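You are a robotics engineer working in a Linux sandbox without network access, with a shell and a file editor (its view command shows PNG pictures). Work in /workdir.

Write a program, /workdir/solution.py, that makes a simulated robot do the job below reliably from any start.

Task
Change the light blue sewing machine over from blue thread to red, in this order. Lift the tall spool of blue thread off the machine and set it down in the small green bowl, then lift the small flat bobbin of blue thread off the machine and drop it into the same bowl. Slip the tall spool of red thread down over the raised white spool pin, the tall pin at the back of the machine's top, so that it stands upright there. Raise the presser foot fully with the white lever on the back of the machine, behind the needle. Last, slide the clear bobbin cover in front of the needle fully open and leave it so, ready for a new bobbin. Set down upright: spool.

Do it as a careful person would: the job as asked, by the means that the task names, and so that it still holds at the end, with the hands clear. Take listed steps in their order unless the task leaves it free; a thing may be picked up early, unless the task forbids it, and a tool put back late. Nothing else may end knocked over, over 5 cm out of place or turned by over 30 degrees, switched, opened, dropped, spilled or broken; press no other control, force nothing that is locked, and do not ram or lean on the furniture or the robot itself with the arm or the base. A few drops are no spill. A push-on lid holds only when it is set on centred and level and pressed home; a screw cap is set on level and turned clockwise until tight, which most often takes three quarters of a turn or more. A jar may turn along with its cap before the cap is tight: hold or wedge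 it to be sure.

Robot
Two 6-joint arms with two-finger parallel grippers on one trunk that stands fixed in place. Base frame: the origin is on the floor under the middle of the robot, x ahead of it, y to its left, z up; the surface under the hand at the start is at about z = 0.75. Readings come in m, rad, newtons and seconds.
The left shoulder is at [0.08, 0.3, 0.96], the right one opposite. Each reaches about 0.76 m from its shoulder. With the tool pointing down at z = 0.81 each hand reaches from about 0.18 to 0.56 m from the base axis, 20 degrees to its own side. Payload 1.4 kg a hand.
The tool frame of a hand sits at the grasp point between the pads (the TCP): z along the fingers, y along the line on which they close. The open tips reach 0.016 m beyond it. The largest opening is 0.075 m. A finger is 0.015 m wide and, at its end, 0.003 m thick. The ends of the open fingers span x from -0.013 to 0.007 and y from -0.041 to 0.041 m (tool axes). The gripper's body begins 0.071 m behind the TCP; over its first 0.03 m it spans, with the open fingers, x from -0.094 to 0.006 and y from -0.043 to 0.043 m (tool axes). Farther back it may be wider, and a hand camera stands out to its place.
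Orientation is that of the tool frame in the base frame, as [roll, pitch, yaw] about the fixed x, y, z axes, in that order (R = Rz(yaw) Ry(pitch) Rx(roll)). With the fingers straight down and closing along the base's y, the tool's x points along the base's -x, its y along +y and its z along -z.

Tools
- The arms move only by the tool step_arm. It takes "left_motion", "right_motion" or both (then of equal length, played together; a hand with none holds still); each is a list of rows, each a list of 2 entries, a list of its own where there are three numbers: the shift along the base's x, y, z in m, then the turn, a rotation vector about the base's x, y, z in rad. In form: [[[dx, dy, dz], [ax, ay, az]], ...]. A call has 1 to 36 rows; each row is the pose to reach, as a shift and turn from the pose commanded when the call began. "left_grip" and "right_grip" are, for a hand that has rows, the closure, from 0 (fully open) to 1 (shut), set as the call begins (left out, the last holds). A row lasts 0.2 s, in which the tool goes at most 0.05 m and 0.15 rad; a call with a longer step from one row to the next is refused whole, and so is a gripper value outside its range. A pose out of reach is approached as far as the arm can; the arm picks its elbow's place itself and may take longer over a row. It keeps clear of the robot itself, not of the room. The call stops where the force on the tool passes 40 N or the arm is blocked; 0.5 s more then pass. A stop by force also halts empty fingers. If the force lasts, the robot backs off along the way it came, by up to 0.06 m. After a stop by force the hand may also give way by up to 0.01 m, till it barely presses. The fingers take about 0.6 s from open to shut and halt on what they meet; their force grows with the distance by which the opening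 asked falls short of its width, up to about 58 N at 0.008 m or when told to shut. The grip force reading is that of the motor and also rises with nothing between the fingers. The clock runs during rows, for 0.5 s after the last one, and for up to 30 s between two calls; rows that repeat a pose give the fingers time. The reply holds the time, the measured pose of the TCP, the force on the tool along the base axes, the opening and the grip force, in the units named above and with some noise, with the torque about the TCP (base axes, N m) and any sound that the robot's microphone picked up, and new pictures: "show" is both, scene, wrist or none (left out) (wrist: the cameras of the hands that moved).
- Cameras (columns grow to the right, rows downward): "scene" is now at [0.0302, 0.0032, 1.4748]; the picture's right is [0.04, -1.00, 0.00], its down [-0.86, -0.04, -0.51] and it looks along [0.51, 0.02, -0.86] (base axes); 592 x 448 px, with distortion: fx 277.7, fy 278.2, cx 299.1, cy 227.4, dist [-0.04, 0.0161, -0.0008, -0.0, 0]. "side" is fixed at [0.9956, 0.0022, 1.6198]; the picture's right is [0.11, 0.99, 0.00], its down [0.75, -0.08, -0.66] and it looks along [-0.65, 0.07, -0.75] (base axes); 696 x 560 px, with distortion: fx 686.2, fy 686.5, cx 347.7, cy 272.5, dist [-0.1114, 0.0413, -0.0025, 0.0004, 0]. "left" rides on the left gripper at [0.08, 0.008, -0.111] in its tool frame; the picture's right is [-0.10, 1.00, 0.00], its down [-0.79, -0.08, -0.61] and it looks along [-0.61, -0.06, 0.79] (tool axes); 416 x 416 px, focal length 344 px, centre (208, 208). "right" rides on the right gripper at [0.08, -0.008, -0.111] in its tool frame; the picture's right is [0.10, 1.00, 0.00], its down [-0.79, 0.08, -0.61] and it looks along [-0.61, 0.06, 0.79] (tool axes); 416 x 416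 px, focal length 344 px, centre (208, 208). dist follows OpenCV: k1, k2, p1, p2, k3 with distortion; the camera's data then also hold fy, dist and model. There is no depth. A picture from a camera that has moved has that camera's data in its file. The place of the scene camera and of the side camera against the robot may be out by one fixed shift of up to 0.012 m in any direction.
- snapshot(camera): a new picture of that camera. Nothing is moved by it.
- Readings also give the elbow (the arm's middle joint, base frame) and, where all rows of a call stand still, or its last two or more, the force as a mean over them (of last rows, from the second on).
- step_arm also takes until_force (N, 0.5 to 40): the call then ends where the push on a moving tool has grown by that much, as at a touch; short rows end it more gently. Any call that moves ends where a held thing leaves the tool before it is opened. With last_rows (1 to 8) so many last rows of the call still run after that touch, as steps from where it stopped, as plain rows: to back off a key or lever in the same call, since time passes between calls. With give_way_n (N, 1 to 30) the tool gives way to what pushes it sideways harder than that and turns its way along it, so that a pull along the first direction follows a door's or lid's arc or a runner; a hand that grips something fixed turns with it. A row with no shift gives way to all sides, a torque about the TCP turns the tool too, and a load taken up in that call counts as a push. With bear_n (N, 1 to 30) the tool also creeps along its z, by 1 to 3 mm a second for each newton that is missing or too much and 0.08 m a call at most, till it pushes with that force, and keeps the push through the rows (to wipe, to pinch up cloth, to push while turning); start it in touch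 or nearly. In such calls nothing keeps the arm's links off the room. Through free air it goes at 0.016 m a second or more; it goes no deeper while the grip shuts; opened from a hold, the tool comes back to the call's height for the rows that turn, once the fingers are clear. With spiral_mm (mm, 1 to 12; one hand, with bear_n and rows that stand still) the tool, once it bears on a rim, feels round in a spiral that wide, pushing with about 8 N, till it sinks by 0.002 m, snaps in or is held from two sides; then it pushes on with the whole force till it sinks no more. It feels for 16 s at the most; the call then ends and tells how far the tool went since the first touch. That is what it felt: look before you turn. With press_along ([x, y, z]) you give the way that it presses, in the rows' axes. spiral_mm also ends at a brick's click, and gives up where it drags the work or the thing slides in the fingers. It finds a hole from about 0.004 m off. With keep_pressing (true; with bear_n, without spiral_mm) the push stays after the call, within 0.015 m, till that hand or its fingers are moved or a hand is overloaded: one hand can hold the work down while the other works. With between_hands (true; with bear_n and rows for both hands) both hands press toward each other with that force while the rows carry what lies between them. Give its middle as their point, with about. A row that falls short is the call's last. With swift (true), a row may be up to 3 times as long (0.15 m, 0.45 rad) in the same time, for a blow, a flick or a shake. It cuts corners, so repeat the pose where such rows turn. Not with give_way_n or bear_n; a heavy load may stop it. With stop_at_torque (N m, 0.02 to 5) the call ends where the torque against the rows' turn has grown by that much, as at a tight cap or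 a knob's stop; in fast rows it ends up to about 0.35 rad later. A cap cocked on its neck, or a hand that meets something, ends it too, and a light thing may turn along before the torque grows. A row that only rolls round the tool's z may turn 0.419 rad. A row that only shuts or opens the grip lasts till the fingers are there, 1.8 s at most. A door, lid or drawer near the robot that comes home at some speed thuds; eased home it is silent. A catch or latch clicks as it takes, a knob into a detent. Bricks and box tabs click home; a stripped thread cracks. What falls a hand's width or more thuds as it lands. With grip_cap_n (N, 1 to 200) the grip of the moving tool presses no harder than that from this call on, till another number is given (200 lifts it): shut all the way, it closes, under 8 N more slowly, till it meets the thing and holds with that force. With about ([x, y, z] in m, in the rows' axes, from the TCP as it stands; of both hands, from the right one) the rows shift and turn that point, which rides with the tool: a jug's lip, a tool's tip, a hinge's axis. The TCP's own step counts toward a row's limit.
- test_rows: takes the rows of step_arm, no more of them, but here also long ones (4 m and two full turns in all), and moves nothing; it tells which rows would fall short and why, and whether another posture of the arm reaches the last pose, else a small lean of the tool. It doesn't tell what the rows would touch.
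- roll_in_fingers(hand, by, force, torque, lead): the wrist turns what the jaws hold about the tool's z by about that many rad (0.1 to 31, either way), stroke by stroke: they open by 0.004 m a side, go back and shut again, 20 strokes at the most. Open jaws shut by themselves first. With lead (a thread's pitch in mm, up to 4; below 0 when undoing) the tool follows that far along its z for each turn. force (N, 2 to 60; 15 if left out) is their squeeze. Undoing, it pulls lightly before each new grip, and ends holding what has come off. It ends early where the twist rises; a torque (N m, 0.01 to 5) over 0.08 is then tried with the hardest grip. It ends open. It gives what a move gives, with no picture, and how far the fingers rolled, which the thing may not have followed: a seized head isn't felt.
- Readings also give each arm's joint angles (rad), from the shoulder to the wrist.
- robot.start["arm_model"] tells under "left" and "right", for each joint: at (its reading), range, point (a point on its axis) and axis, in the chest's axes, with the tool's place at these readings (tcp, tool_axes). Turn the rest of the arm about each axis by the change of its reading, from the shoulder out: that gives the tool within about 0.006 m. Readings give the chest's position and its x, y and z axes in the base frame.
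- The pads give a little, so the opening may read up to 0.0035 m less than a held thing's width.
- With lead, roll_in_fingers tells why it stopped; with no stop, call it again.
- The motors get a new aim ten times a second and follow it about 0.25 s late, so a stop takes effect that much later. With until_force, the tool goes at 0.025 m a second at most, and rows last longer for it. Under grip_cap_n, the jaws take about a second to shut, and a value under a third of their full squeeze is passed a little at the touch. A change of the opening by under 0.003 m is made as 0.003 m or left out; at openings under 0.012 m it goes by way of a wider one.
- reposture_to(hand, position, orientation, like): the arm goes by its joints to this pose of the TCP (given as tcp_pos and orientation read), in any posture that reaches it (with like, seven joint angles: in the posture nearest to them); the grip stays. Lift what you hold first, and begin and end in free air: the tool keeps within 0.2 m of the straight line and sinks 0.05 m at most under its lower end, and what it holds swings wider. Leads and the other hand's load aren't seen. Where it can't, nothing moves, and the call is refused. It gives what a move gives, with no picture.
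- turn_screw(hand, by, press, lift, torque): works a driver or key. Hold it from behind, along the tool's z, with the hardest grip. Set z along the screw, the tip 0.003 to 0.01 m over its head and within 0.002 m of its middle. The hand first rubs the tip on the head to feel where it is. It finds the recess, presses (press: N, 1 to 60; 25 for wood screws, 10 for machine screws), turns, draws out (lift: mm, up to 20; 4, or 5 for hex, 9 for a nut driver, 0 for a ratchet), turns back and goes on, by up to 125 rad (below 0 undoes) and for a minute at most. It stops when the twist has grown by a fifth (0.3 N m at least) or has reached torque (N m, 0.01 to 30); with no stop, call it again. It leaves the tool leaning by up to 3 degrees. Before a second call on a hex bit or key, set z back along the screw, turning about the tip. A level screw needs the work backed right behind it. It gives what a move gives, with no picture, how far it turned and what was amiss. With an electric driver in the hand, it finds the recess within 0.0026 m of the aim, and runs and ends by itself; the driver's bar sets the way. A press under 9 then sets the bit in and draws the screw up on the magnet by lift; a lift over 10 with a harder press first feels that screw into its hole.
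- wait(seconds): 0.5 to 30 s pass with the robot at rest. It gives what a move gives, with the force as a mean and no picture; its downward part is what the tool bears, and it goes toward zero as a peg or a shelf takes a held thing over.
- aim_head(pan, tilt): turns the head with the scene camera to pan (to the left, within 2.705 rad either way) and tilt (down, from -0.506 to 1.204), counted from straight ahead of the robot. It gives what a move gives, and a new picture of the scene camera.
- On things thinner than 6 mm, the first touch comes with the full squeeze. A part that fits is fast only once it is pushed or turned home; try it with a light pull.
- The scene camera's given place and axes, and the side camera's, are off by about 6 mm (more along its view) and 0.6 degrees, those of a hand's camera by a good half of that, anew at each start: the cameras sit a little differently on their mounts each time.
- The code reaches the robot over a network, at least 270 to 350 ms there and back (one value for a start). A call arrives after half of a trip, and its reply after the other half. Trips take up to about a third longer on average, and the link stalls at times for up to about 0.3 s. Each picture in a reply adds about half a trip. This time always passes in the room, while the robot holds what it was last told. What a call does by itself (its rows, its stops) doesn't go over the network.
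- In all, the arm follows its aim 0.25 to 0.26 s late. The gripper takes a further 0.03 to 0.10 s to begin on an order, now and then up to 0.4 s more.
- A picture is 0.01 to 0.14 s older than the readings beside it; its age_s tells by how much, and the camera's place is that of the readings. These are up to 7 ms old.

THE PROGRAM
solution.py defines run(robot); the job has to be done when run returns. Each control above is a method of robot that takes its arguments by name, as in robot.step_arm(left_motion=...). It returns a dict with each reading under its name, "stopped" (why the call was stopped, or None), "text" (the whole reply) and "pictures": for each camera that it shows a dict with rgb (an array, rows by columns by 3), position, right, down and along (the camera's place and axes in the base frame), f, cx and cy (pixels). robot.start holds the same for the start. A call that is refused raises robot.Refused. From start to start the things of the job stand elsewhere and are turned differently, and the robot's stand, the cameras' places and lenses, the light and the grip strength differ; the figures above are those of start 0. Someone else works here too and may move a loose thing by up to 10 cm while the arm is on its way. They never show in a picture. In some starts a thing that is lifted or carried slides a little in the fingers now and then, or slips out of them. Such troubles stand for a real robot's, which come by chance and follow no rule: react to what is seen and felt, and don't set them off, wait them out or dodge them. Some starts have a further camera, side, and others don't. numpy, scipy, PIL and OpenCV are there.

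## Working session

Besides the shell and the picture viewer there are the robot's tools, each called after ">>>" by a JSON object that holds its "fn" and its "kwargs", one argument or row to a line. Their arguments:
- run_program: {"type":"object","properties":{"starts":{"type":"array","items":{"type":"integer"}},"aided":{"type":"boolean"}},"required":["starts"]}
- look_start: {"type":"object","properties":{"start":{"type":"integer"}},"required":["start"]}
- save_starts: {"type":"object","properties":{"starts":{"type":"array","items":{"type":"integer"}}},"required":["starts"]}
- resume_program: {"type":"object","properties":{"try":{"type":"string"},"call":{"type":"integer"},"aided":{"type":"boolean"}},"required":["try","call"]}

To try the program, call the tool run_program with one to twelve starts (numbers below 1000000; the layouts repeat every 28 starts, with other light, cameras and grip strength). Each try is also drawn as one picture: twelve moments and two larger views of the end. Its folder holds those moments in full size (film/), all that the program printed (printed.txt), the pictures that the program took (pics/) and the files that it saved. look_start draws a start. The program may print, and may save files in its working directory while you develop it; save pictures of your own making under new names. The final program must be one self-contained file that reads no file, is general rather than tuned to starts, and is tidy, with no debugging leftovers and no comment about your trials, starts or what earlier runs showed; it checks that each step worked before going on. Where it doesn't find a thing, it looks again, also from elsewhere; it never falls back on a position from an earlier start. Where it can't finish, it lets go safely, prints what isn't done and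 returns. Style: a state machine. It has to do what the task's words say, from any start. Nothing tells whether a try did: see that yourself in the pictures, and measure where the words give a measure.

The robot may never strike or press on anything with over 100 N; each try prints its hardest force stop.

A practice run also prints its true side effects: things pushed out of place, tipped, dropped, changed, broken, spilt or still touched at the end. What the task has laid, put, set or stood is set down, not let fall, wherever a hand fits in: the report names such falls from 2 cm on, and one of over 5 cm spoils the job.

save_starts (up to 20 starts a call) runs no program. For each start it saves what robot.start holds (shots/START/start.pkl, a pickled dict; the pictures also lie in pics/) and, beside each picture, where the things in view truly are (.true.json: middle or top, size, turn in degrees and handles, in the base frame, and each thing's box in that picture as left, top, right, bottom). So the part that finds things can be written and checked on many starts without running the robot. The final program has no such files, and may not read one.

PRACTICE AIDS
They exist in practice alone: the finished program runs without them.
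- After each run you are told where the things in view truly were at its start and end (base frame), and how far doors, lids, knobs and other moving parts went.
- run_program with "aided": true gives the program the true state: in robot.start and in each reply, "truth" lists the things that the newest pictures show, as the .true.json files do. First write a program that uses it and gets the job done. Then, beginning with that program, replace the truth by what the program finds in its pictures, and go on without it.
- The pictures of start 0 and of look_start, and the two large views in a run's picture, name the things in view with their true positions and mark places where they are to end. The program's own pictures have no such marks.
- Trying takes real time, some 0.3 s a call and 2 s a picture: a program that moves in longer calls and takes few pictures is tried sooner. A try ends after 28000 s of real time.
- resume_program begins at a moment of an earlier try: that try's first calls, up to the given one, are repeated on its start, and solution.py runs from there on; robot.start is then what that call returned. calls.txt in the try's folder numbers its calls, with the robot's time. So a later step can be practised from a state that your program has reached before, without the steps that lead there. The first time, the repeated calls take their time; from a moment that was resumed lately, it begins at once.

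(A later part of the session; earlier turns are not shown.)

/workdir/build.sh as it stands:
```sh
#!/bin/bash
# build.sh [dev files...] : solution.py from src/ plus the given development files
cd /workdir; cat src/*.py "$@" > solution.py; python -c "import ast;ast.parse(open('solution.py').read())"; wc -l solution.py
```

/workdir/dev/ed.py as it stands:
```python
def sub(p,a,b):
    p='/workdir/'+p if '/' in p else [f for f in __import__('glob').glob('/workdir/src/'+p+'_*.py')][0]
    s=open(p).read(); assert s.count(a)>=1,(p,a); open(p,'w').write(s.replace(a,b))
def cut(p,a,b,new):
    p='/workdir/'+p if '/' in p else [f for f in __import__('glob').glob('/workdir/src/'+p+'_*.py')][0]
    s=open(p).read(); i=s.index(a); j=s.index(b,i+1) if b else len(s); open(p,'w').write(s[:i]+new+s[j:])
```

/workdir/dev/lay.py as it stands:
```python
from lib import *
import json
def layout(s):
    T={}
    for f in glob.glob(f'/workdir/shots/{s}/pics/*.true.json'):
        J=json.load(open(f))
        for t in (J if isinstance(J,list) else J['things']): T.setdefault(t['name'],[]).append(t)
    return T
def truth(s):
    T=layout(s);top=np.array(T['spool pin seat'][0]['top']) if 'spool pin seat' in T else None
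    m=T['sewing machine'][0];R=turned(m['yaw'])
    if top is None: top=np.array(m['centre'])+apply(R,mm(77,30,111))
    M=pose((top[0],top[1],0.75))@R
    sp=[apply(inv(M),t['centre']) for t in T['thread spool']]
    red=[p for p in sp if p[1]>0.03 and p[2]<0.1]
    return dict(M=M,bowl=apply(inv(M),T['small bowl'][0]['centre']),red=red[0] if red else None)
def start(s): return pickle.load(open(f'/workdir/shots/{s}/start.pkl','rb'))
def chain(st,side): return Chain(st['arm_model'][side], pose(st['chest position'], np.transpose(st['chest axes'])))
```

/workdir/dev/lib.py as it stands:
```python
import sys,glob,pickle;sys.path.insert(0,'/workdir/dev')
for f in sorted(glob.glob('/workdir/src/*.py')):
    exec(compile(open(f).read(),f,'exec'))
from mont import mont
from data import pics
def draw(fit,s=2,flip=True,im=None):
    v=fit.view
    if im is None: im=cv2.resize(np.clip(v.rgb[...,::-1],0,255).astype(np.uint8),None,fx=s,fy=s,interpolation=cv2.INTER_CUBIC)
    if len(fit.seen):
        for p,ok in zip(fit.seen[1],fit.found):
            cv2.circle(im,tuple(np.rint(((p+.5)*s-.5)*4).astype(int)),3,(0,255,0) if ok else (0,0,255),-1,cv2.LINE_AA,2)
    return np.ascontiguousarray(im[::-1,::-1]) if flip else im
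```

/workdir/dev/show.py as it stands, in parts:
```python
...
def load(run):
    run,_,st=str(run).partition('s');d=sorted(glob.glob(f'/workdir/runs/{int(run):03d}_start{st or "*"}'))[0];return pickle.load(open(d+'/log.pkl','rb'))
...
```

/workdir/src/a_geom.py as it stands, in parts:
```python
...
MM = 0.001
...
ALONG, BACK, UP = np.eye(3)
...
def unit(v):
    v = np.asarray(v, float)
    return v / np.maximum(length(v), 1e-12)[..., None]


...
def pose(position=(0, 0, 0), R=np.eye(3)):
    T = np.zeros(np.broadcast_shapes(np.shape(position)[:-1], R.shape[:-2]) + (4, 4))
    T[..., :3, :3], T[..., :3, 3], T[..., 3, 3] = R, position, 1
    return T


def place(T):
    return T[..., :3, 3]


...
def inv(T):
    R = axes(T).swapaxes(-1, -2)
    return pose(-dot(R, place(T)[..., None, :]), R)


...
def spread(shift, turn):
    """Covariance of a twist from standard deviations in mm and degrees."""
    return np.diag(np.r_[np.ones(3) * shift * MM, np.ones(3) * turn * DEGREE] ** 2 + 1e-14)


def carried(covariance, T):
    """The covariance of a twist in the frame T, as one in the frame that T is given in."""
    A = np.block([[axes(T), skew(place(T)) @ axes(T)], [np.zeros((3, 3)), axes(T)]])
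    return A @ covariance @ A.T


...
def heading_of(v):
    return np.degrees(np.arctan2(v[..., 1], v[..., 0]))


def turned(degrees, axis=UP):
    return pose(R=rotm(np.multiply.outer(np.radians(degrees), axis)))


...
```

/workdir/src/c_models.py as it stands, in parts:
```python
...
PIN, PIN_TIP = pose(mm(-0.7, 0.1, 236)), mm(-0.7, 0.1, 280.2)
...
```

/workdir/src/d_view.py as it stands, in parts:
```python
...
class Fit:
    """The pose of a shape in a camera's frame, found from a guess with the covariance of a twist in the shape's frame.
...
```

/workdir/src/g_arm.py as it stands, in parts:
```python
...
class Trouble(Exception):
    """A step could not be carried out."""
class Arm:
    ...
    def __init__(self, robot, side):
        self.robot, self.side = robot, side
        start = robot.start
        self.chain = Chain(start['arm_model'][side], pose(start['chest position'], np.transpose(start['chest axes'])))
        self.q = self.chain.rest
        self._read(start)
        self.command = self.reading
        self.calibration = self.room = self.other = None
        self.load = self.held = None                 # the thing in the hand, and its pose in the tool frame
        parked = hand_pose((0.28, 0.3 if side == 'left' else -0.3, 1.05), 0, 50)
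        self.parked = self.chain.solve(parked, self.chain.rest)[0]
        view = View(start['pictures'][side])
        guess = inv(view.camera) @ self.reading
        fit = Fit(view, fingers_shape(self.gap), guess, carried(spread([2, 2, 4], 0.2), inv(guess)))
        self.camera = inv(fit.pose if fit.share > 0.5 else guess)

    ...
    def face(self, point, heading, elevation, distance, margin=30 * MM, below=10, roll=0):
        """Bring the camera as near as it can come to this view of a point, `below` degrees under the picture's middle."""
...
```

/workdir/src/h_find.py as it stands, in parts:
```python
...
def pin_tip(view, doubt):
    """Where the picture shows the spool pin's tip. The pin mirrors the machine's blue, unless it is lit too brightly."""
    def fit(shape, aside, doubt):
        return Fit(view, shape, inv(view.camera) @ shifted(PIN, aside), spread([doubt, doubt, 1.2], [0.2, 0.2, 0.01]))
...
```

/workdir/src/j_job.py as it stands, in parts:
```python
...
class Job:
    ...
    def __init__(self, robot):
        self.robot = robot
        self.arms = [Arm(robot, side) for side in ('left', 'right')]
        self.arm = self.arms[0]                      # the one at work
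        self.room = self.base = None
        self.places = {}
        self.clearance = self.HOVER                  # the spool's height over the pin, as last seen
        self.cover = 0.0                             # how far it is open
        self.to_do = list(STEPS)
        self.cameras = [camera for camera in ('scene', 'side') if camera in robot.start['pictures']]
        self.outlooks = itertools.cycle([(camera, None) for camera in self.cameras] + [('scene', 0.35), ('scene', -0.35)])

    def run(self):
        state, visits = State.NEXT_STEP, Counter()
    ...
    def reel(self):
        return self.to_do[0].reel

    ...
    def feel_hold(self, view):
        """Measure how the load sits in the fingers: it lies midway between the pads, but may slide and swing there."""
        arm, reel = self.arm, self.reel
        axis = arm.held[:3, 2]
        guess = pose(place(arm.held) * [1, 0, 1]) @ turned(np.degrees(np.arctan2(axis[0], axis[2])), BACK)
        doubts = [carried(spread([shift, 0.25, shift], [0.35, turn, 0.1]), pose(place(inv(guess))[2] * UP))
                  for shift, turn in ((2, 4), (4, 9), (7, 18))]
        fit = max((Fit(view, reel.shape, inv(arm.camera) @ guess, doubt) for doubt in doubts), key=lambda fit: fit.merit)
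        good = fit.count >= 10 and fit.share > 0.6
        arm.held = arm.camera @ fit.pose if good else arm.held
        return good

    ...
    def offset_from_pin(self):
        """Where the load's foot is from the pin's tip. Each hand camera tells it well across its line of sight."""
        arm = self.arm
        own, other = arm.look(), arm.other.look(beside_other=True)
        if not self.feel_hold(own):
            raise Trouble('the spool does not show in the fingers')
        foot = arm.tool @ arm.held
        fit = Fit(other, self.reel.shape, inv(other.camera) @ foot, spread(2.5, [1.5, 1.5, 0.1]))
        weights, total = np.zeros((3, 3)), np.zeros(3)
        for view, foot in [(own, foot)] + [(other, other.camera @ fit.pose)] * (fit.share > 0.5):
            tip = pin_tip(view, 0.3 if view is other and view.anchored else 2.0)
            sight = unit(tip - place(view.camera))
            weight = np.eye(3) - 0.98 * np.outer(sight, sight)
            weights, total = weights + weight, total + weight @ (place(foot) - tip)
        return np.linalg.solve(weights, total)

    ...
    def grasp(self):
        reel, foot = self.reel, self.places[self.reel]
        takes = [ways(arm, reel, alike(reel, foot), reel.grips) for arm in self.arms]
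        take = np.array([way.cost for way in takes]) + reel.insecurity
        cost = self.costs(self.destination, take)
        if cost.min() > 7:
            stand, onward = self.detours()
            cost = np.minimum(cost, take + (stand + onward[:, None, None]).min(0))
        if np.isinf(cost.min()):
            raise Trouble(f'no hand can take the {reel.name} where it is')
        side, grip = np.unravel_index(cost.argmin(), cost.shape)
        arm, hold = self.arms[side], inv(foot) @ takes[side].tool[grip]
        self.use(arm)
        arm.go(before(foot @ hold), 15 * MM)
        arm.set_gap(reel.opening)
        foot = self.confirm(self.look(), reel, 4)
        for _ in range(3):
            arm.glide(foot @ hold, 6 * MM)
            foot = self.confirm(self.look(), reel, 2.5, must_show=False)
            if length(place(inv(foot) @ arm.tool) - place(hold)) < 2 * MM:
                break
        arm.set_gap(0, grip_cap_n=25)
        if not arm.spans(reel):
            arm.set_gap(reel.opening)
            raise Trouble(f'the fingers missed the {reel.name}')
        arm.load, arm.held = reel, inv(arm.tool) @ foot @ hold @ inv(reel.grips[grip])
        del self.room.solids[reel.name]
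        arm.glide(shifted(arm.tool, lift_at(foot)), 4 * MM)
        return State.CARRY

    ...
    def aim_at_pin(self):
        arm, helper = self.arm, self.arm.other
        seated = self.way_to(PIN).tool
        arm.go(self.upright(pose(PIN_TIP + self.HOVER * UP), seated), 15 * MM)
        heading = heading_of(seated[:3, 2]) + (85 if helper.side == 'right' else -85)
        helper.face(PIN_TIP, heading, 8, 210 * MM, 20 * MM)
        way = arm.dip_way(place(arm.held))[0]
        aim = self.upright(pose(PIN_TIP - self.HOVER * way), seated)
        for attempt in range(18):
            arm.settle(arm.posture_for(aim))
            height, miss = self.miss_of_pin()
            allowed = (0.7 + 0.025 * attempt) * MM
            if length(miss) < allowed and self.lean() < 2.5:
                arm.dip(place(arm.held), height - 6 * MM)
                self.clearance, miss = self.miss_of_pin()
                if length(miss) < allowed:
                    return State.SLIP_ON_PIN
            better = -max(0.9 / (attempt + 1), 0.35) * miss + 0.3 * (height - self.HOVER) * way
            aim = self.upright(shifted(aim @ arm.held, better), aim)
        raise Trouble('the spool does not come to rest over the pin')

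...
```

```bash
cd /workdir && sed -n 275,340p src/g_arm.py; sed -n 1,8p src/h_find.py; cat dev/show.py; cat dev/x8.py | head -40
```

```text
            key = a.tobytes() + b.tobytes()
            if key not in known:
                known[key] = self._is_free(a, b, margin)
            return known[key]
        for a, b in sorted(itertools.product(*vias), key=lambda via: cost(self.q, *via, goal)):
            if len(known) < 500 and is_free(self.q, a) and is_free(b, goal) and is_free(a, b):
                return [a, b]
        raise Trouble(f'the {self.side} arm finds no free way')

    # ------------------------------------------------------------ looking

    def picture(self, beside_other=False):
        """A picture taken at rest, without the hand itself and, if asked, without the other hand."""
        view = View(self._send(self.command[None], show='wrist')['pictures'][self.side])
        view.camera = self.tool @ self.camera
        for hull in hand_hulls(self.gap, self.camera)[:-1]:
            view.hide(apply(self.tool, hull), 2)
        for hull in hand_hulls(self.other.gap, self.other.camera) if beside_other else ():
            view.hide(apply(self.other.tool, hull), 4)
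        return view

    def correct(self, view):
        """Fit the machine in a picture just taken and, if the fit is good, learn from it."""
        doubt = carried(2 * self.calibration.doubt(self.q) + spread(0.7, 0.15), self.tool)
        fit = Fit(view, MACHINE, inv(view.camera), doubt)
        if fit.count >= 40 and fit.share > 0.55:
            tool = inv(self.camera @ fit.pose)
            noise = np.linalg.inv(fit.information + np.linalg.inv(spread(50, 10)))
            self.calibration.learn(self.q, tool, carried(noise, inv(tool)))
            view.camera, view.anchored = self.tool @ self.camera, True

    def look(self, beside_other=False):
        view = self.picture(beside_other)
        self.correct(view)
        return view

    def face(self, point, heading, elevation, distance, margin=30 * MM, below=10, roll=0):
        """Bring the camera as near as it can come to this view of a point, `below` degrees under the picture's middle."""
        swing, rise, farther = grid(range(-60, 61, 10), range(-21, 31, 7), (-40, 0, 40, 90, 150, 230))
        sights = hand_pose(point, heading + swing, elevation + rise, roll) @ pose(-np.outer(distance + farther * MM, UP))
        tools = sights @ turned(90) @ turned(-below, ALONG) @ inv(self.camera)
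        cost = (swing / 15) ** 2 + (rise / 10) ** 2 + (farther / 50) ** 2
        cost += self.rate(tools[:, None], [self.gap], ('plate', 'mast'), margin)
        if not MACHINE.solid(point):
            cost[MACHINE.hides(np.tile(point, (len(cost), 1)), place(sights))] = np.inf
        for best in np.argsort(cost)[:np.isfinite(cost).sum()]:
            if self.clearances(self.posture_for(tools[best])).min() > 25 * MM:
                return self.go(tools[best], 25 * MM)
        raise Trouble(f'the {self.side} arm finds no place to look from')

    def bearing(self, point):
        return heading_of(point - self.shoulder)

    def calibrate(self):
        """Look at the machine from several sides, from far off at first. Tells whether enough of the views served."""
        outward = np.sign(self.bearing(MIDDLE) + (20 if self.side == 'right' else -20))
        views = ((5, 28, 420, 0), (35, 18, 340, 12), (-10, 35, 340, -12), (15, 8, 300, 0), (25, 30, 400, 0), (0, 15, 380, 8))
        for swing, elevation, distance, roll in views:
            count = len(self.calibration.postures)
            if count < 4:
                self.face(MIDDLE, self.bearing(MIDDLE) + outward * swing, elevation, distance * MM,
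                          (90, 55, 45, 40)[count] * MM, 3, roll)
                self.look()
        return len(self.calibration.postures) >= 3


# ---------------------------------------------------------------- finding things

TABLE_HEIGHT = 0.75


def find_machine(view):
    """The machine's pose in the base frame from a picture of the scene camera, or None."""
    inside = grid(range(-205, 60, 26), (-72, -30, 12), (55, 140, 175, 230)).T * MM
from lib import *
import os
def load(run):
    run,_,st=str(run).partition('s');d=sorted(glob.glob(f'/workdir/runs/{int(run):03d}_start{st or "*"}'))[0];return pickle.load(open(d+'/log.pkl','rb'))
def picture(D,call):
    o=D['log'][call]['o'];return list(o['pictures'].items())[0]
def overlay(D,call,s=1.5,fits=True):
    c,p=picture(D,call);im=cv2.resize(p['rgb'][...,::-1],None,fx=s,fy=s,interpolation=cv2.INTER_CUBIC)
    for f in D['fits'] if fits else ():
        if f['call']==call and f['size']==p['rgb'].shape[1]:
            for px,ok in zip(f['pixels'],f['found']): cv2.circle(im,tuple(np.rint(((px+.5)*s-.5)*4).astype(int)),3,(0,255,0) if ok else (0,0,255),-1,cv2.LINE_AA,2)
    return np.ascontiguousarray(im[::-1,::-1]) if c in('left','right') else im
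if __name__=='__main__':
    D=load(sys.argv[1]);calls=[i for i,e in enumerate(D['log']) if i and e['o'].get('pictures')]
    a=sys.argv[2] if len(sys.argv)>2 else ':'
    if ':' in a:
        lo,hi=a.split(':');calls=[c for c in calls if int(lo or 0)<=c<=int(hi or 1e9)]
    else: calls=list(map(int,a.split(',')))
    s=float(sys.argv[3]) if len(sys.argv)>3 else 1
    print(calls)
    mont([overlay(D,c,s*(416/picture(D,c)[1]['rgb'].shape[1]),len(sys.argv)<5) for c in calls],'/tmp/m.png',max(1,min(len(calls),int(1700/416/s))),1,labels=calls)
def crop(D,call,pt,half,out=400,fits=False):
    V=[v for v in D['views'] if v['call']==call][0];c,p=picture(D,call);v=View(p)
    u=v.project(apply(inv(V['camera']),pt));d=length(apply(inv(V['camera']),pt));h=half*MM/d*344
    A=np.array([[-2*h/out,0,u[0]+h],[0,-2*h/out,u[1]+h]])
    im=cv2.warpAffine(p['rgb'][...,::-1].copy(),A,(out,out),flags=cv2.INTER_CUBIC|cv2.WARP_INVERSE_MAP)
    for f in D['fits'] if fits else ():
        if f['call']==call:
            for px,ok in zip(f['pixels'],f['found']): cv2.circle(im,tuple(np.rint((u+h-px)*out/2/h*4).astype(int)),4,(0,255,0) if ok else (0,0,255),-1,cv2.LINE_AA,2)
    return im
def getview(D,call):
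    V=[v for v in D['views'] if v['call']==call][0];v=View(picture(D,call)[1]);v.clear=V['clear'].copy();v.camera=V['camera'];return v
def ortho(D,call,origin,ex,ey,w,h,s=6,grid_=10):
    "picture rectified onto a plane (mm); origin is the lower left corner"
    v=getview(D,call);a,b=np.meshgrid(np.arange(w*s)/s,h-np.arange(h*s)/s)
    P=(np.array(origin)+a[...,None]*np.array(ex)+b[...,None]*np.array(ey))*MM
    u=v.project(apply(inv(v.camera),P.reshape(-1,3))).reshape(h*s,w*s,2).astype(np.float32)
    im=cv2.remap(v.rgb[...,::-1].astype(np.uint8),u,None,cv2.INTER_CUBIC)
    for k in range(0,w,grid_):
        for l in range(0,h,grid_): cv2.circle(im,(k*s,(h-l)*s),1,(0,0,255),-1)
        cv2.putText(im,str(int(np.dot(origin,ex)+k)),(k*s,h*s-3),0,.35,(0,255,255))
    for l in range(0,h,grid_): cv2.putText(im,str(int(np.dot(origin,ey)+l)),(0,(h-l)*s),0,.35,(0,255,255))
    return im


# experiment: what the arm truly does near full extension
STEPS = (STEPS[0], Step('x', State.FIND, None, None))
def _find(s):
    arm = s.arms[0]; s.use(arm)
    q0 = np.array([0.03, 1.1, 0.6, 0.72, 0.79, -1.8]); d = np.array([0, -.5, 1, -.5, 0, 0])
    arm.travel(q0 + .7 * d); arm.look()
    print('START', N())
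    for e in (1.15, 1.0, .9, .8, .72, .65, .58, .52, .46, .41, .36, .32, .28, .24):
        T = arm.chain.forward(np.linspace(arm.q, q0 + (e - .6) * d, 5)[1:])[0]
        arm._play(T); s.robot.wait(seconds=5); v = arm.picture()
        print(N(), e, arm.motors * 57.3, LOG[-1]['o']['left_contact_force'])
        VIEWS.append(dict(call=len(LOG) - 1, side='left', camera=v.camera, tool=arm.tool, q=arm.q, clear=v.clear.copy(), mount=arm.camera, errors=arm.calibration.errors))
    for k in range(2):
        arm._play(shifted(arm.command, [[.012, 0, 0]] * 3)); s.robot.wait(seconds=5); v = arm.picture()
        print(N(), 'beyond', arm.motors * 57.3, LOG[-1]['o']['left_contact_force'])
        VIEWS.append(dict(call=len(LOG) - 1, side='left', camera=v.camera, tool=arm.tool, q=arm.q, clear=v.clear.copy(), mount=arm.camera, errors=arm.calibration.errors))
    raise SystemError
Job.find = _find
```

```bash
cd /workdir/dev && cat > /tmp/t.py <<'EOF'
from ed import *
sub('j',"""        axis = arm.held[:3, 2]
        guess = pose(place(arm.held) * [1, 0, 1]) @ turned(np.degrees(np.arctan2(axis[0], axis[2])), BACK)
        doubts = [carried(spread([shift, 0.25, shift], [0.35, turn, 0.1]), pose(place(inv(guess))[2] * UP))
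                  for shift, turn in ((2, 4), (4, 9), (7, 18))]
""","""        axis = arm.taken[:3, 2]
        guess = pose(place(arm.taken) * [1, 0, 1]) @ turned(np.degrees(np.arctan2(axis[0], axis[2])), BACK)
        doubts = [carried(spread([1, 0.25, slide], [0.35, swing, 0.1]), pose(place(inv(guess))[2] * UP))
                  for slide, swing in ((2, 4), (6, 12))]
""")
sub('j',"""        arm.load, arm.held = reel, inv(arm.tool) @ foot @ hold @ inv(reel.grips[grip])
""","""        arm.load = reel
        arm.held = arm.taken = inv(arm.tool) @ foot @ hold @ inv(reel.grips[grip])
""")
sub('g',"""        self.load = self.held = None                 # the thing in the hand, and its pose in the tool frame
""","""        self.load = None                             # the thing in the hand
        self.taken = self.held = None                # its pose in the tool frame, at first and as last seen
""")
EOF
python /tmp/t.py; cd ..; grep -h "=> offset" runs/028_start*/out.txt | cut -c1-170 | head -50
```

```text
    => offset [-3.1  0.3 17.9] miss [-0.4 -0.7] kin [-2.7  0.4 16.7] lean 0.3 fits ['19 0.46', '8 0.20', '37 0.73'] [[0.1, 0.3, -0.5], [0.0, -0.0, -0.1]] [('spool pin', 0
    => offset [-2.2  1.8 16.7] miss [0.2 0.9] kin [-2.   1.8 15.6] lean 0.5 fits ['24 0.53', '7 0.16', '51 0.96'] [[0.0, 0.2, -0.5], [-0.0, 0.0, 0.0]] [('spool pin', 0.03
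    => offset [-2.4  1.8 17.5] miss [0.2 0.9] kin [-1.6  2.5 16.4] lean 0.4 fits ['25 0.57', '19 0.46', '39 0.74'] [[0.4, 0.9, -0.5], [0.1, -0.0, -0.1]] [('spool pin', 0.
    => offset [-3.6  0.5 17.1] miss [-1.1 -0.4] kin [-3.7 -0.4 15.8] lean 0.1 fits ['10 0.23', '15 0.33', '48 0.92'] [[-0.4, -0.8, -0.6], [-0.0, -0.0, -0.3]] [('spool pin
    => offset [-1.3  0.9 19.4] miss [ 1.7 -0.2] kin [-0.8  0.7 18.2] lean 1.4 fits ['3 0.08', '7 0.18', '46 0.88'] [[0.0, 0.1, -0.7], [0.0, -0.0, -0.2]] [('spool pin', 0.
    => offset [-2.4  0.2 11. ] miss [-0.9 -0.4] kin [-2.3 -0.2 10. ] lean 1.2 fits ['8 0.15', '27 0.50', '50 0.96'] [[-0.1, -0.3, -0.5], [-0.0, -0.0, -0.3]] [('spool pin'
    => offset [-3.1  1.2 14.5] miss [-1.   0.4] kin [-2.7  1.1 13.4] lean 0.1 fits ['26 0.53', '15 0.31', '50 0.94'] [[0.0, 0.1, -0.4], [-0.1, 0.0, -0.3]] [('spool pin', 
    => offset [-2.5  0.9 17.6] miss [ 0.1 -0.1] kin [-1.9  1.3 16.4] lean 0.7 fits ['26 0.60', '5 0.12', '39 0.74'] [[0.3, 0.6, -0.6], [0.1, -0.1, -0.3]] [('spool pin', 0
    => offset [0.  0.5 1.9] miss [0.3 0.4] kin [0.2 0.5 1.1] lean 2.7 fits ['34 0.49', '6 0.08', '50 0.94'] [[0.0, 0.0, 0.6], [-0.0, -0.0, -0.3]] [('spool pin', 0.032)]
    => offset [ 1.3  0.1 -1.1] miss [1.2 0.2] kin [ 1.7  0.1 -2.7] lean 2.4 fits ['34 0.43', '6 0.08', '49 0.88'] [[0.0, 0.1, -0.7], [-0.0, 0.0, -0.2]] [('spool pin', 0.0
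    => offset [-2.6  2.2 15. ] miss [-1.   1.5] kin [-0.9  0.7 13.9] lean 0.1 fits ['31 0.57', '30 0.56', '30 0.56'] [[0.5, -0.7, -1.3], [-0.3, 0.2, -0.0]] [('spool pin',
    => offset [-3.5  0.3 18.5] miss [-1.5 -0.6] kin [-1.   0.1 17.2] lean 0.1 fits ['40 1.00', '19 0.76', '31 0.60'] [[1.5, 0.5, -1.5], [-0.1, 0.1, -0.1]] [('spool pin', 
    => offset [-3.5  0.2 16.9] miss [-1.7 -0.6] kin [-1.6 -1.5 15.7] lean 0.2 fits ['40 0.98', '16 0.62', '38 0.75'] [[0.6, -0.9, -1.5], [-0.0, -0.0, -0.1]] [('spool pin'
    => offset [-2.7  0.1 19.1] miss [-0.6 -0.9] kin [-0.2 -0.2 17.9] lean 0.2 fits ['36 0.92', '18 0.78', '36 0.71'] [[1.4, 0.5, -1.5], [-0.1, 0.0, -0.2]] [('spool pin', 
    => offset [-1.1  1.6 15.8] miss [0.5 0.9] kin [ 1.   0.8 14.6] lean 0.1 fits ['41 1.00', '25 0.83', '39 0.72'] [[1.1, -0.1, -1.4], [-0.0, -0.0, -0.2]] [('spool pin', 
    => offset [-1.   1.8 13.5] miss [0.4 1.2] kin [ 0.9  0.3 12.3] lean 0.3 fits ['40 1.00', '29 0.85', '28 0.54'] [[0.7, -0.7, -1.5], [0.1, -0.1, -0.2]] [('spool pin', 0
    => offset [-2.1  1.1 15.2] miss [-0.5  0.3] kin [ 0.1 -0.2 14.1] lean 0.1 fits ['42 0.98', '26 0.87', '24 0.45'] [[0.9, -0.4, -1.5], [0.0, -0.0, -0.1]] [('spool pin',
    => offset [-0.4  0.1  3.7] miss [-0.  0.] kin [ 1.7 -0.9  2.4] lean 0.7 fits ['27 0.96', '48 0.89', '38 0.75'] [[1.2, -0.5, -1.6], [0.0, -0.0, -0.1]] [('spool pin', 0
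    => offset [ 0.8 -0.6 -6.5] miss [ 0.3 -0.3] kin [ 2.2 -1.3 -6.6] lean 1.6 fits ['30 0.57', '30 0.57', '29 0.54'] [[-0.5, 0.6, 0.2], [-0.2, 0.2, 0.2]] [('spool pin', 0
    => offset [-2.2 -1.7 12.9] miss [-0.4 -1.4] kin [-1.5 -1.3 12.6] lean 0.5 fits ['32 1.00', '22 0.61', '29 0.54'] [[0.6, -0.1, -0.5], [0.1, 1.0, -0.2]] [('spool pin', 
    => offset [-2.9 -0.2 18.3] miss [-0.2  0.3] kin [-2.4  0.7 18. ] lean 0.2 fits ['32 1.00', '14 0.56', '29 0.55'] [[0.3, -0.3, 0.2], [0.1, 0.8, -0.2]] [('spool pin', 0
    => offset [-1.9 -0.3  7.7] miss [-0.9 -0.1] kin [-1.3  0.6  6.9] lean 1.2 fits ['31 1.00', '24 0.53', '31 0.57'] [[0.5, 0.2, -0.7], [-0.1, 0.9, -0.1]] [('spool pin', 
    => offset [-0.9 -0.1 14.8] miss [1.2 0.2] kin [-0.3  1.1 14.6] lean 0.1 fits ['32 1.00', '14 0.47', '28 0.53'] [[0.3, 0.1, -0.5], [-0.2, 0.8, -0.1]] [('spool pin', 0.
    => offset [-3.  -0.7 14.7] miss [-1.  -0.3] kin [-2.4  0.3 14.3] lean 0.4 fits ['33 1.00', '20 0.62', '27 0.50'] [[0.4, 0.1, -0.6], [0.1, 0.9, -0.2]] [('spool pin', 0
    => offset [-3.2 -0.1 18.6] miss [-0.5  0.4] kin [-2.5  0.2 18.8] lean 0.2 fits ['32 1.00', '14 0.54', '31 0.56'] [[0.6, -0.7, 1.0], [0.1, 0.8, -0.1]] [('spool pin', 0
    => offset [-0.8  0.6  3.5] miss [-0.4  0.6] kin [-0.4  0.6  3.6] lean 1.4 fits ['32 1.00', '26 0.46', '37 0.66'] [[0.3, -1.4, 1.3], [0.1, 0.8, -0.2]] [('spool pin', 0
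    => offset [-0.2  0.7 -3.2] miss [-0.5  0.6] kin [ 0.4  0.8 -3.6] lean 2.0 fits ['32 1.00', '37 0.54', '30 0.55'] [[0.6, -0.8, 0.2], [0.2, 0.7, -0.3]] [('spool pin', 0
    => offset [-3.2 -0.9 19. ] miss [-0.8  0.6] kin [-1.5 -0.4 18.7] lean 0.1 fits ['45 1.00', '14 0.70', '23 0.66'] [[0.8, 0.8, -0.8], [-0.1, -0.0, -0.1]] [('spool pin',
    => offset [-3.2 -1.3 12.3] miss [-1.7 -0.4] kin [-1.5 -0.7 12. ] lean 0.6 fits ['43 0.98', '26 0.76', '25 0.74'] [[1.1, 0.9, -0.8], [-0.1, -0.0, -0.0]] [('spool pin',
    => offset [-2.2 -1.7 15. ] miss [-0.4 -0.5] kin [-0.2 -1.6 15. ] lean 0.2 fits ['38 0.93', '21 0.78', '24 0.71'] [[0.8, 0.6, -0.7], [-0.2, -0.0, 0.1]] [('spool pin', 
    => offset [-0.5 -1.   6.5] miss [ 0.2 -0.6] kin [ 0.8 -0.7  4.4] lean 1.2 fits ['22 0.58', '42 0.88', '25 0.71'] [[1.2, 0.3, -1.1], [-0.2, -0.0, -0.4]] [('spool pin',
    => offset [ 0.9 -1.  -4.1] miss [ 0.5 -1.2] kin [ 1.9 -0.4 -6.4] lean 2.1 fits ['25 0.69', '53 0.75', '18 0.53'] [[0.6, 0.3, -0.0], [-0.1, -0.0, 0.0]] [('spool pin', 
    => offset [-1.6 -1.1 13. ] miss [ 0.1 -0.9] kin [-1.6 -0.  13.5] lean 0.3 fits ['40 0.93', '24 0.65', '37 0.73'] [[-0.4, 0.2, 0.6], [0.0, 0.1, -0.4]] [('spool pin', 0
    => offset [-3.1 -0.9 15.4] miss [-0.9 -0.6] kin [-3.3  0.2 15.8] lean 0.4 fits ['41 0.91', '22 0.69', '39 0.76'] [[-0.6, 0.4, 0.4], [0.0, 0.0, -0.5]] [('spool pin', 0
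    => offset [-2.1  0.9 18.4] miss [0.5 1.3] kin [-2.1  1.  18.8] lean 0.5 fits ['42 0.93', '19 0.70', '35 0.67'] [[0.0, 0.0, 0.5], [0.1, 0.1, -0.4]] [('spool pin', 0.03
    => offset [-2.   0.8 16.8] miss [0.3 1.2] kin [-2.2  1.2 16.9] lean 0.1 fits ['39 0.93', '17 0.59', '39 0.76'] [[-0.2, 0.1, 0.5], [0.0, 0.1, -0.3]] [('spool pin', 0.0
    => offset [-3.5 -0.7 13.6] miss [-1.7 -0.4] kin [-3.2  0.  13.9] lean 0.5 fits ['42 0.95', '21 0.58', '38 0.73'] [[-0.0, -0.1, 0.5], [0.1, 0.1, -0.4]] [('spool pin', 
    => offset [-1.8 -0.3 18.9] miss [0.9 0.1] kin [-1.8  0.1 19.6] lean 0.6 fits ['39 0.89', '19 0.73', '39 0.75'] [[-0.1, 0.0, 1.0], [0.0, 0.1, -0.3]] [('spool pin', 0.0
    => offset [-2.  -0.7 18.7] miss [ 0.7 -0.3] kin [-1.7 -0.4 19.4] lean 0.1 fits ['44 0.98', '18 0.72', '39 0.75'] [[0.1, -0.1, 1.1], [0.0, 0.0, -0.3]] [('spool pin', 0
    => offset [-1.5 -0.5  2.9] miss [-1.2 -0.4] kin [-1.4 -0.1  2.7] lean 1.7 fits ['43 0.96', '40 0.70', '40 0.78'] [[-0.0, 0.1, -0.6], [-0.0, 0.0, -0.2]] [('spool pin',
    => offset [-0.2 -1.  11. ] miss [ 1.3 -0.7] kin [-0.1 -0.7 11.6] lean 0.6 fits ['31 1.00', '28 0.68', '39 0.76'] [[-0.0, -0.0, 0.5], [0.0, 0.1, -0.3]] [('spool pin', 
    => offset [-3.3 -0.4 15.6] miss [-1.1 -0.1] kin [-3.2 -0.  15.7] lean 0.2 fits ['42 0.95', '20 0.62', '39 0.72'] [[0.0, 0.2, 0.3], [0.0, 0.1, -0.3]] [('spool pin', 0.
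    => offset [-1.8 -0.1 15.6] miss [0.4 0.2] kin [-1.7  0.6 16.2] lean 0.0 fits ['42 0.95', '18 0.56', '38 0.72'] [[-0.2, 0.1, 0.6], [0.1, 0.1, -0.2]] [('spool pin', 0.0
    => offset [-0.1  0.4  5.6] miss [0.6 0.5] kin [-0.1  1.2  5.5] lean 0.7 fits ['44 0.98', '27 0.52', '39 0.74'] [[-0.2, 0.4, -0.3], [0.0, 0.1, -0.3]] [('spool pin', 0.
    => offset [-0.6  0.3 -7.1] miss [-1.4  0.2] kin [-0.6  0.9 -7.1] lean 2.5 fits ['33 1.00', '39 0.51', '32 0.60'] [[-0.2, 0.0, -0.4], [-0.0, -0.0, -0.1]] [('spool pin'
    => offset [-4.  -1.2 16.5] miss [-1.8 -2.2] kin [-1.5 -0.  16. ] lean 0.2 fits ['34 1.00', '12 0.67', '50 0.89'] [[1.3, 2.0, -0.3], [-0.1, 0.0, -0.2]] [('spool pin', 
    => offset [-3.4  2.  16.3] miss [-1.3  1. ] kin [-1.   2.3 15.8] lean 0.2 fits ['34 1.00', '13 0.68', '48 0.91'] [[1.0, 1.4, -0.2], [-0.1, 0.1, -0.2]] [('spool pin', 
    => offset [-2.6  2.1 19.4] miss [-0.  1.] kin [-0.3  2.4 18.7] lean 0.3 fits ['32 1.00', '11 0.65', '47 0.90'] [[0.9, 1.4, -0.5], [-0.1, 0.1, -0.2]] [('spool pin', 0.
    => offset [-1.5  3.2 15.3] miss [0.4 2.3] kin [ 0.7  3.3 14.6] lean 0.1 fits ['15 0.71', '13 0.62', '49 0.92'] [[0.8, 1.2, -0.5], [-0.1, 0.1, -0.1]] [('spool pin', 0.
    => offset [-3.5  0.4 17.7] miss [-1.2 -0.7] kin [-1.2  0.9 16.8] lean 0.3 fits ['33 1.00', '10 0.59', '49 0.91'] [[1.0, 1.5, -0.8], [-0.0, -0.0, -0.1]] [('spool pin',Traceback (most recent call last):
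  File "/tmp/t.py", line 1, in <module>
    from ed import *
ModuleNotFoundError: No module named 'ed'
```

```bash
cd /workdir/dev && python < /tmp/t.py && cat > /tmp/t.py <<'EOF'
from ed import *
sub('j',"""        fit = Fit(other, self.reel.shape, inv(other.camera) @ foot, spread(2.5, [1.5, 1.5, 0.1]))
        weights, total = np.zeros((3, 3)), np.zeros(3)
        for view, foot in [(own, foot)] + [(other, other.camera @ fit.pose)] * (fit.share > 0.5):
            tip = pin_tip(view, 0.3 if view is other and view.anchored else 2.0)
            sight = unit(tip - place(view.camera))
""","""        fit = Fit(other, self.reel.shape, inv(other.camera) @ foot, spread(3.5, [1.5, 1.5, 0.1]))
        if fit.share < 0.5:
            raise Trouble('the other hand\\'s camera does not make out the spool')
        weights, total = np.zeros((3, 3)), np.zeros(3)
        for view, foot, doubt in ((own, foot, 2.0), (other, other.camera @ fit.pose, 0.3 if other.anchored else 2.0)):
            tip = pin_tip(view, doubt)
            sight = unit(tip - place(view.camera))
""")
sub('j',"""        heading = heading_of(seated[:3, 2]) + (85 if helper.side == 'right' else -85)
        helper.face(PIN_TIP, heading, 8, 210 * MM, 20 * MM)
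""","""        swing, elevation = next(self.side_views)
        helper.face(PIN_TIP, heading_of(seated[:3, 2]) + (swing if helper.side == 'right' else -swing), elevation, 210 * MM, 20 * MM)
""")
sub('j',"""('scene', 0.35), ('scene', -0.35)])
""","""('scene', 0.35), ('scene', -0.35)])
        self.side_views = itertools.cycle([(85, 8), (65, 14), (100, 2)])
""")
EOF
python < /tmp/t.py; cat > /tmp/t.py <<'EOF'
from show import *
import collections
# how often did the helper's fit of the spool fall below 0.5?
for d in sorted(glob.glob('/workdir/runs/028_start*')):
    D=pickle.load(open(d+'/log.pkl','rb'))
    r=[(f['count'],round(f['share'],2)) for f in D['fits'] if 'underside' in f['names'] and abs(np.sqrt(f['cov'][0,0])-.0025)<1e-5 and abs(np.sqrt(f['cov'][2,2])-.0025)<1e-5]
    print(d[-8:],r)
EOF
python < /tmp/t.py
```

```text
_start28 [(39, 0.8), (42, 0.95), (42, 0.95), (42, 1.0), (37, 0.95), (43, 1.0), (42, 0.98), (39, 0.95), (36, 0.86), (28, 0.97)]
_start48 [(42, 1.0), (40, 1.0), (40, 0.98), (36, 0.92), (41, 1.0), (40, 1.0), (42, 0.98), (27, 0.96), (29, 1.0)]
_start55 []
_start58 [(32, 1.0), (32, 1.0), (31, 1.0), (32, 1.0), (33, 1.0), (32, 1.0), (32, 1.0), (32, 1.0)]
_start60 []
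_start62 [(45, 1.0), (43, 0.98), (38, 0.93), (22, 0.58), (25, 0.69)]
_start67 [(40, 0.93), (41, 0.91), (42, 0.93), (39, 0.93), (42, 0.95), (39, 0.89), (44, 0.98), (43, 0.96), (31, 1.0), (42, 0.95), (42, 0.95), (44, 0.98), (33, 1.0)]
_start69 []
_start70 []
_start73 [(34, 1.0), (34, 1.0), (32, 1.0), (32, 1.0), (33, 1.0), (33, 1.0), (32, 1.0), (32, 1.0), (32, 1.0), (32, 1.0), (32, 1.0), (33, 1.0), (34, 1.0), (33, 1.0)]
_start75 [(39, 0.87), (34, 0.85), (36, 1.0), (33, 0.87), (37, 0.84), (40, 0.89), (35, 0.83), (34, 0.81), (37, 0.84), (39, 0.89), (36, 0.84), (40, 0.93), (36, 0.97), (40, 0.95), (36, 0.8)]
_start79 [(36, 0.84), (36, 0.86), (36, 0.88), (39, 0.87), (44, 0.98), (45, 0.94), (44, 0.94), (46, 0.9)]
```

```bash
cd /workdir && ./build.sh dev/hook.py && cd dev && timeout 500 python fake.py 3 0 2>&1 | tail -5
```

```text
2020 solution.py
3 0.0 R direct 3.8(3.8) h20 p30 g3 3s | R direct 4.9(4.9) h40 p18 g1 2s | L via4 5.1(inf) h-50 p30 g3 29s
```

>>> {"fn": "run_program", "kwargs": {
  "starts": [55,69,70,60,80,81,82,83,84,85,86,87],
  "aided": true
}}

```text
start 55: the program ran to its end; ended at 627 s after 220 calls; force stops 0; side effects: none; picture: runs/032_start55/film.png
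truly, at the start (base frame, m): thread spool middle [0.7, 0.017, 1.008], turned 0.0 degrees; small bowl middle [0.363, -0.027, 0.773], turned 137.0 degrees; wound bobbin middle [0.72, -0.006, 0.996], turned 0.0 degrees; thread spool middle [0.753, 0.088, 0.772], turned -93.0 degrees; spool pin seat top [0.7, 0.017, 0.986], turned 0.0 degrees; presser foot lever middle [0.551, 0.059, 0.885], turned to -0.0 degrees (shut 0.0, open 55.0); empty bobbin middle [0.595, -0.3, 0.756], turned 0.0 degrees; wound bobbin middle [0.585, -0.18, 0.756], turned 0.0 degrees; dotted cotton patch middle [0.652, -0.436, 0.751], its own corners [[0.589, -0.524, 0.751], [0.717, -0.518, 0.751], [0.712, -0.351, 0.751], [0.585, -0.358, 0.752]], 100% lying open; presser foot middle [0.55, 0.012, 0.843], slid to -0.0 (shut 0.0, open 0.008); stitch dial middle [0.624, -0.07, 0.947], turned to 40.0 degrees (shut 0.0, open 280.0); sewing machine middle [0.623, -0.013, 0.875], turned 0.0 degrees; thread spool middle [0.775, -0.29, 0.772], turned 0.0 degrees; button middle [0.65, -0.61, 0.752], turned 160.0 degrees
truly, at the end (base frame, m): thread spool middle [0.368, -0.027, 0.779], turned -44.0 degrees; small bowl middle [0.363, -0.027, 0.773], turned 137.0 degrees; wound bobbin middle [0.345, -0.028, 0.763], turned -47.0 degrees; thread spool middle [0.699, 0.018, 1.008], turned -89.0 degrees; spool pin seat top [0.7, 0.017, 0.986], turned 0.0 degrees; presser foot lever middle [0.551, 0.06, 0.913], turned to 54.9 degrees (shut 0.0, open 55.0); bobbin cover middle [0.553, -0.075, 0.816], slid to 0.034 (shut 0.0, open 0.034); tension dial middle [0.567, -0.055, 0.954], turned to 80.0 degrees (shut 0.0, open 160.0); stitch dial middle [0.624, -0.07, 0.947], turned to 40.0 degrees (shut 0.0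, open 280.0); empty bobbin middle [0.595, -0.3, 0.756], turned 0.0 degrees; needle bar middle [0.552, -0.001, 0.873], slid to 0.0003 (shut 0.0, open 0.022); wound bobbin middle [0.585, -0.18, 0.756], turned 0.0 degrees; presser foot middle [0.55, 0.012, 0.851], slid to 0.0078 (shut 0.0, open 0.008)
truly, parts that move: presser foot lever turns from 0 (shut) to 55 (open) degrees: -0 at the start, -0 to 55 on the way, 54.9 at the end; presser foot slides from 0 (shut) to 8 (open) mm: -0 at the start, -0 to 7.8 on the way, 7.8 at the end; stitch dial turns from 0 (shut) to 280 (open) degrees: 40 at the start, 40 to 40 on the way, 40 at the end; bobbin cover slides from 0 (shut) to 34 (open) mm: 0 at the start, 0 to 34 on the way, 34 at the end; winder spindle turns from 0 (shut) to 360 (open) degrees: -0 at the start, -0.1 to 4.9 on the way, -0.1 at the end; handwheel turns from 0 (shut) to 360 (open) degrees: -0 at the start, -0 to -0 on the way, -0 at the end; power switch slides from 0 (shut) to 10 (open) mm: -0 at the start, -0 to -0 on the way, -0 at the end; tension dial turns from 0 (shut) to 160 (open) degrees: 80 at the start, 80 to 80 on the way, 80 at the end

start 69: the program ran to its end; ended at 672 s after 263 calls; force stops 0; side effects: none; picture: runs/032_start69/film.png
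truly, at the start (base frame, m): thread spool middle [0.65, 0.017, 1.008], turned 0.0 degrees; small bowl middle [0.388, -0.155, 0.773], turned 13.0 degrees; wound bobbin middle [0.67, -0.006, 0.996], turned 0.0 degrees; thread spool middle [0.67, 0.152, 0.772], turned -98.0 degrees; spool pin seat top [0.65, 0.017, 0.986], turned 0.0 degrees; presser foot lever middle [0.501, 0.059, 0.885], turned to -0.0 degrees (shut 0.0, open 55.0); empty bobbin middle [0.545, -0.3, 0.756], turned 0.0 degrees; wound bobbin middle [0.535, -0.18, 0.756], turned 0.0 degrees; dotted cotton patch middle [0.602, -0.436, 0.751], its own corners [[0.539, -0.524, 0.751], [0.667, -0.518, 0.751], [0.662, -0.351, 0.751], [0.535, -0.358, 0.752]], 100% lying open; stitch dial middle [0.574, -0.07, 0.947], turned to 40.0 degrees (shut 0.0, open 280.0); presser foot middle [0.5, 0.012, 0.843], slid to -0.0 (shut 0.0, open 0.008); thread spool middle [0.725, -0.29, 0.772], turned 0.0 degrees; sewing machine middle [0.573, -0.013, 0.875], turned 0.0 degrees; reverse lever middle [0.655, -0.063, 0.851], slid to -0.0 (shut 0.0, open 0.012); accessory drawer middle [0.615, -0.035, 0.767], slid to 0.0 (shut 0.0, open 0.06); button middle [0.6, -0.61, 0.752], turned 160.0 degrees
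truly, at the end (base frame, m): thread spool middle [0.386, -0.153, 0.779], turned -71.0 degrees; small bowl middle [0.388, -0.155, 0.773], turned 13.0 degrees; wound bobbin middle [0.363, -0.142, 0.767], turned -77.0 degrees; thread spool middle [0.65, 0.017, 1.008], turned -121.0 degrees; spool pin seat top [0.65, 0.017, 0.986], turned 0.0 degrees; presser foot lever middle [0.501, 0.06, 0.913], turned to 54.9 degrees (shut 0.0, open 55.0); bobbin cover middle [0.503, -0.075, 0.816], slid to 0.034 (shut 0.0, open 0.034); tension dial middle [0.517, -0.055, 0.954], turned to 80.0 degrees (shut 0.0, open 160.0); stitch dial middle [0.574, -0.07, 0.947], turned to 40.0 degrees (shut 0.0, open 280.0); empty bobbin middle [0.545, -0.3, 0.756], turned 0.0 degrees; wound bobbin middle [0.535, -0.18, 0.756], turned 0.0 degrees; presser foot middle [0.5, 0.012, 0.851], slid to 0.0078 (shut 0.0, open 0.008); needle bar middle [0.502, -0.001, 0.873], slid to 0.0003 (shut 0.0, open 0.022)
truly, parts that move: presser foot lever turns from 0 (shut) to 55 (open) degrees: -0 at the start, -0 to 55 on the way, 54.9 at the end; stitch dial turns from 0 (shut) to 280 (open) degrees: 40 at the start, 40 to 40 on the way, 40 at the end; presser foot slides from 0 (shut) to 8 (open) mm: -0 at the start, -0 to 7.8 on the way, 7.8 at the end; reverse lever slides from 0 (shut) to 12 (open) mm: -0 at the start, -0 to -0 on the way, -0 at the end; accessory drawer slides from 0 (shut) to 60 (open) mm: 0 at the start, 0 to 0 on the way, 0 at the end; winder spindle turns from 0 (shut) to 360 (open) degrees: -0 at the start, -0 to 0.2 on the way, 0 at the end; handwheel turns from 0 (shut) to 360 (open) degrees: -0 at the start, -0 to -0 on the way, 0 at the end; bobbin cover slides from 0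 (shut) to 34 (open) mm: 0 at the start, 0 to 34 on the way, 34 at the end
AIM_AT_PIN: the spool does not show in the fingers

start 70: the program ran to its end; ended at 682 s after 233 calls; force stops 0; side effects: none; picture: runs/032_start70/film.png
truly, at the start (base frame, m): thread spool middle [0.7, 0.017, 1.008], turned 0.0 degrees; small bowl middle [0.383, -0.085, 0.773], turned 98.0 degrees; wound bobbin middle [0.72, -0.006, 0.996], turned 0.0 degrees; thread spool middle [0.739, 0.143, 0.772], turned 23.0 degrees; spool pin seat top [0.7, 0.017, 0.986], turned 0.0 degrees; presser foot lever middle [0.551, 0.059, 0.885], turned to -0.0 degrees (shut 0.0, open 55.0); empty bobbin middle [0.595, -0.3, 0.756], turned 0.0 degrees; wound bobbin middle [0.585, -0.18, 0.756], turned 0.0 degrees; dotted cotton patch middle [0.652, -0.436, 0.751], its own corners [[0.589, -0.524, 0.751], [0.717, -0.518, 0.751], [0.712, -0.351, 0.751], [0.585, -0.358, 0.752]], 100% lying open; stitch dial middle [0.624, -0.07, 0.947], turned to 40.0 degrees (shut 0.0, open 280.0); presser foot middle [0.55, 0.012, 0.843], slid to -0.0 (shut 0.0, open 0.008); sewing machine middle [0.623, -0.013, 0.875], turned 0.0 degrees; thread spool middle [0.775, -0.29, 0.772], turned 0.0 degrees; button middle [0.65, -0.61, 0.752], turned 160.0 degrees; winder spindle middle [0.72, -0.006, 0.995], turned to -0.0 degrees (shut 0.0, open 360.0)
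truly, at the end (base frame, m): thread spool middle [0.386, -0.085, 0.779], turned -110.0 degrees; small bowl middle [0.383, -0.085, 0.773], turned 98.0 degrees; wound bobbin middle [0.383, -0.109, 0.766], turned 44.0 degrees; thread spool middle [0.7, 0.017, 1.008], turned 4.0 degrees; spool pin seat top [0.7, 0.017, 0.986], turned 0.0 degrees; presser foot lever middle [0.551, 0.06, 0.913], turned to 54.9 degrees (shut 0.0, open 55.0); bobbin cover middle [0.553, -0.075, 0.816], slid to 0.034 (shut 0.0, open 0.034); tension dial middle [0.567, -0.055, 0.954], turned to 80.0 degrees (shut 0.0, open 160.0); stitch dial middle [0.624, -0.07, 0.947], turned to 40.0 degrees (shut 0.0, open 280.0); empty bobbin middle [0.595, -0.3, 0.756], turned 0.0 degrees; presser foot middle [0.55, 0.012, 0.851], slid to 0.0078 (shut 0.0, open 0.008); needle bar middle [0.552, -0.001, 0.873], slid to 0.0003 (shut 0.0, open 0.022); wound bobbin middle [0.585, -0.18, 0.756], turned 0.0 degrees
truly, parts that move: presser foot lever turns from 0 (shut) to 55 (open) degrees: -0 at the start, -0 to 55 on the way, 54.9 at the end; stitch dial turns from 0 (shut) to 280 (open) degrees: 40 at the start, 40 to 40 on the way, 40 at the end; presser foot slides from 0 (shut) to 8 (open) mm: -0 at the start, -0 to 7.8 on the way, 7.8 at the end; winder spindle turns from 0 (shut) to 360 (open) degrees: -0 at the start, -0 to 0.3 on the way, 0.2 at the end; handwheel turns from 0 (shut) to 360 (open) degrees: -0 at the start, -0 to -0 on the way, -0 at the end; bobbin cover slides from 0 (shut) to 34 (open) mm: 0 at the start, 0 to 34 on the way, 34 at the end; tension dial turns from 0 (shut) to 160 (open) degrees: 80 at the start, 80 to 80 on the way, 80 at the end; reverse lever slides from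 0 (shut) to 12 (open) mm: -0 at the start, -0 to -0 on the way, -0 at the end
GRASP: the red spool is not where it was

start 60: the program ran to its end; ended at 339 s after 85 calls; force stops 0; side effects: none; picture: runs/032_start60/film.png
truly, at the start (base frame, m): thread spool middle [0.554, 0.436, 1.008], turned 45.0 degrees; small bowl middle [0.439, 0.103, 0.773], turned -45.0 degrees; wound bobbin middle [0.584, 0.434, 0.996], turned 45.0 degrees; thread spool middle [0.494, 0.574, 0.772], turned 68.0 degrees; spool pin seat top [0.554, 0.436, 0.986], turned 45.0 degrees; presser foot lever middle [0.419, 0.361, 0.885], turned to -0.0 degrees (shut 0.0, open 55.0); bobbin cover middle [0.491, 0.291, 0.816], slid to 0.0 (shut 0.0, open 0.034); presser foot middle [0.451, 0.327, 0.843], slid to -0.0 (shut 0.0, open 0.008); tension dial middle [0.51, 0.292, 0.954], turned to 80.0 degrees (shut 0.0, open 160.0); sewing machine middle [0.521, 0.36, 0.875], turned 45.0 degrees; stitch dial middle [0.561, 0.321, 0.947], turned to 40.0 degrees (shut 0.0, open 280.0); accessory drawer middle [0.566, 0.375, 0.767], slid to 0.0 (shut 0.0, open 0.06); wound bobbin middle [0.612, 0.216, 0.756], turned 45.0 degrees; reverse lever middle [0.614, 0.384, 0.851], slid to -0.0 (shut 0.0, open 0.012); winder spindle middle [0.584, 0.434, 0.995], turned to -0.0 degrees (shut 0.0, open 360.0); power switch middle [0.639, 0.44, 0.853], slid to -0.0 (shut 0.0, open 0.01)
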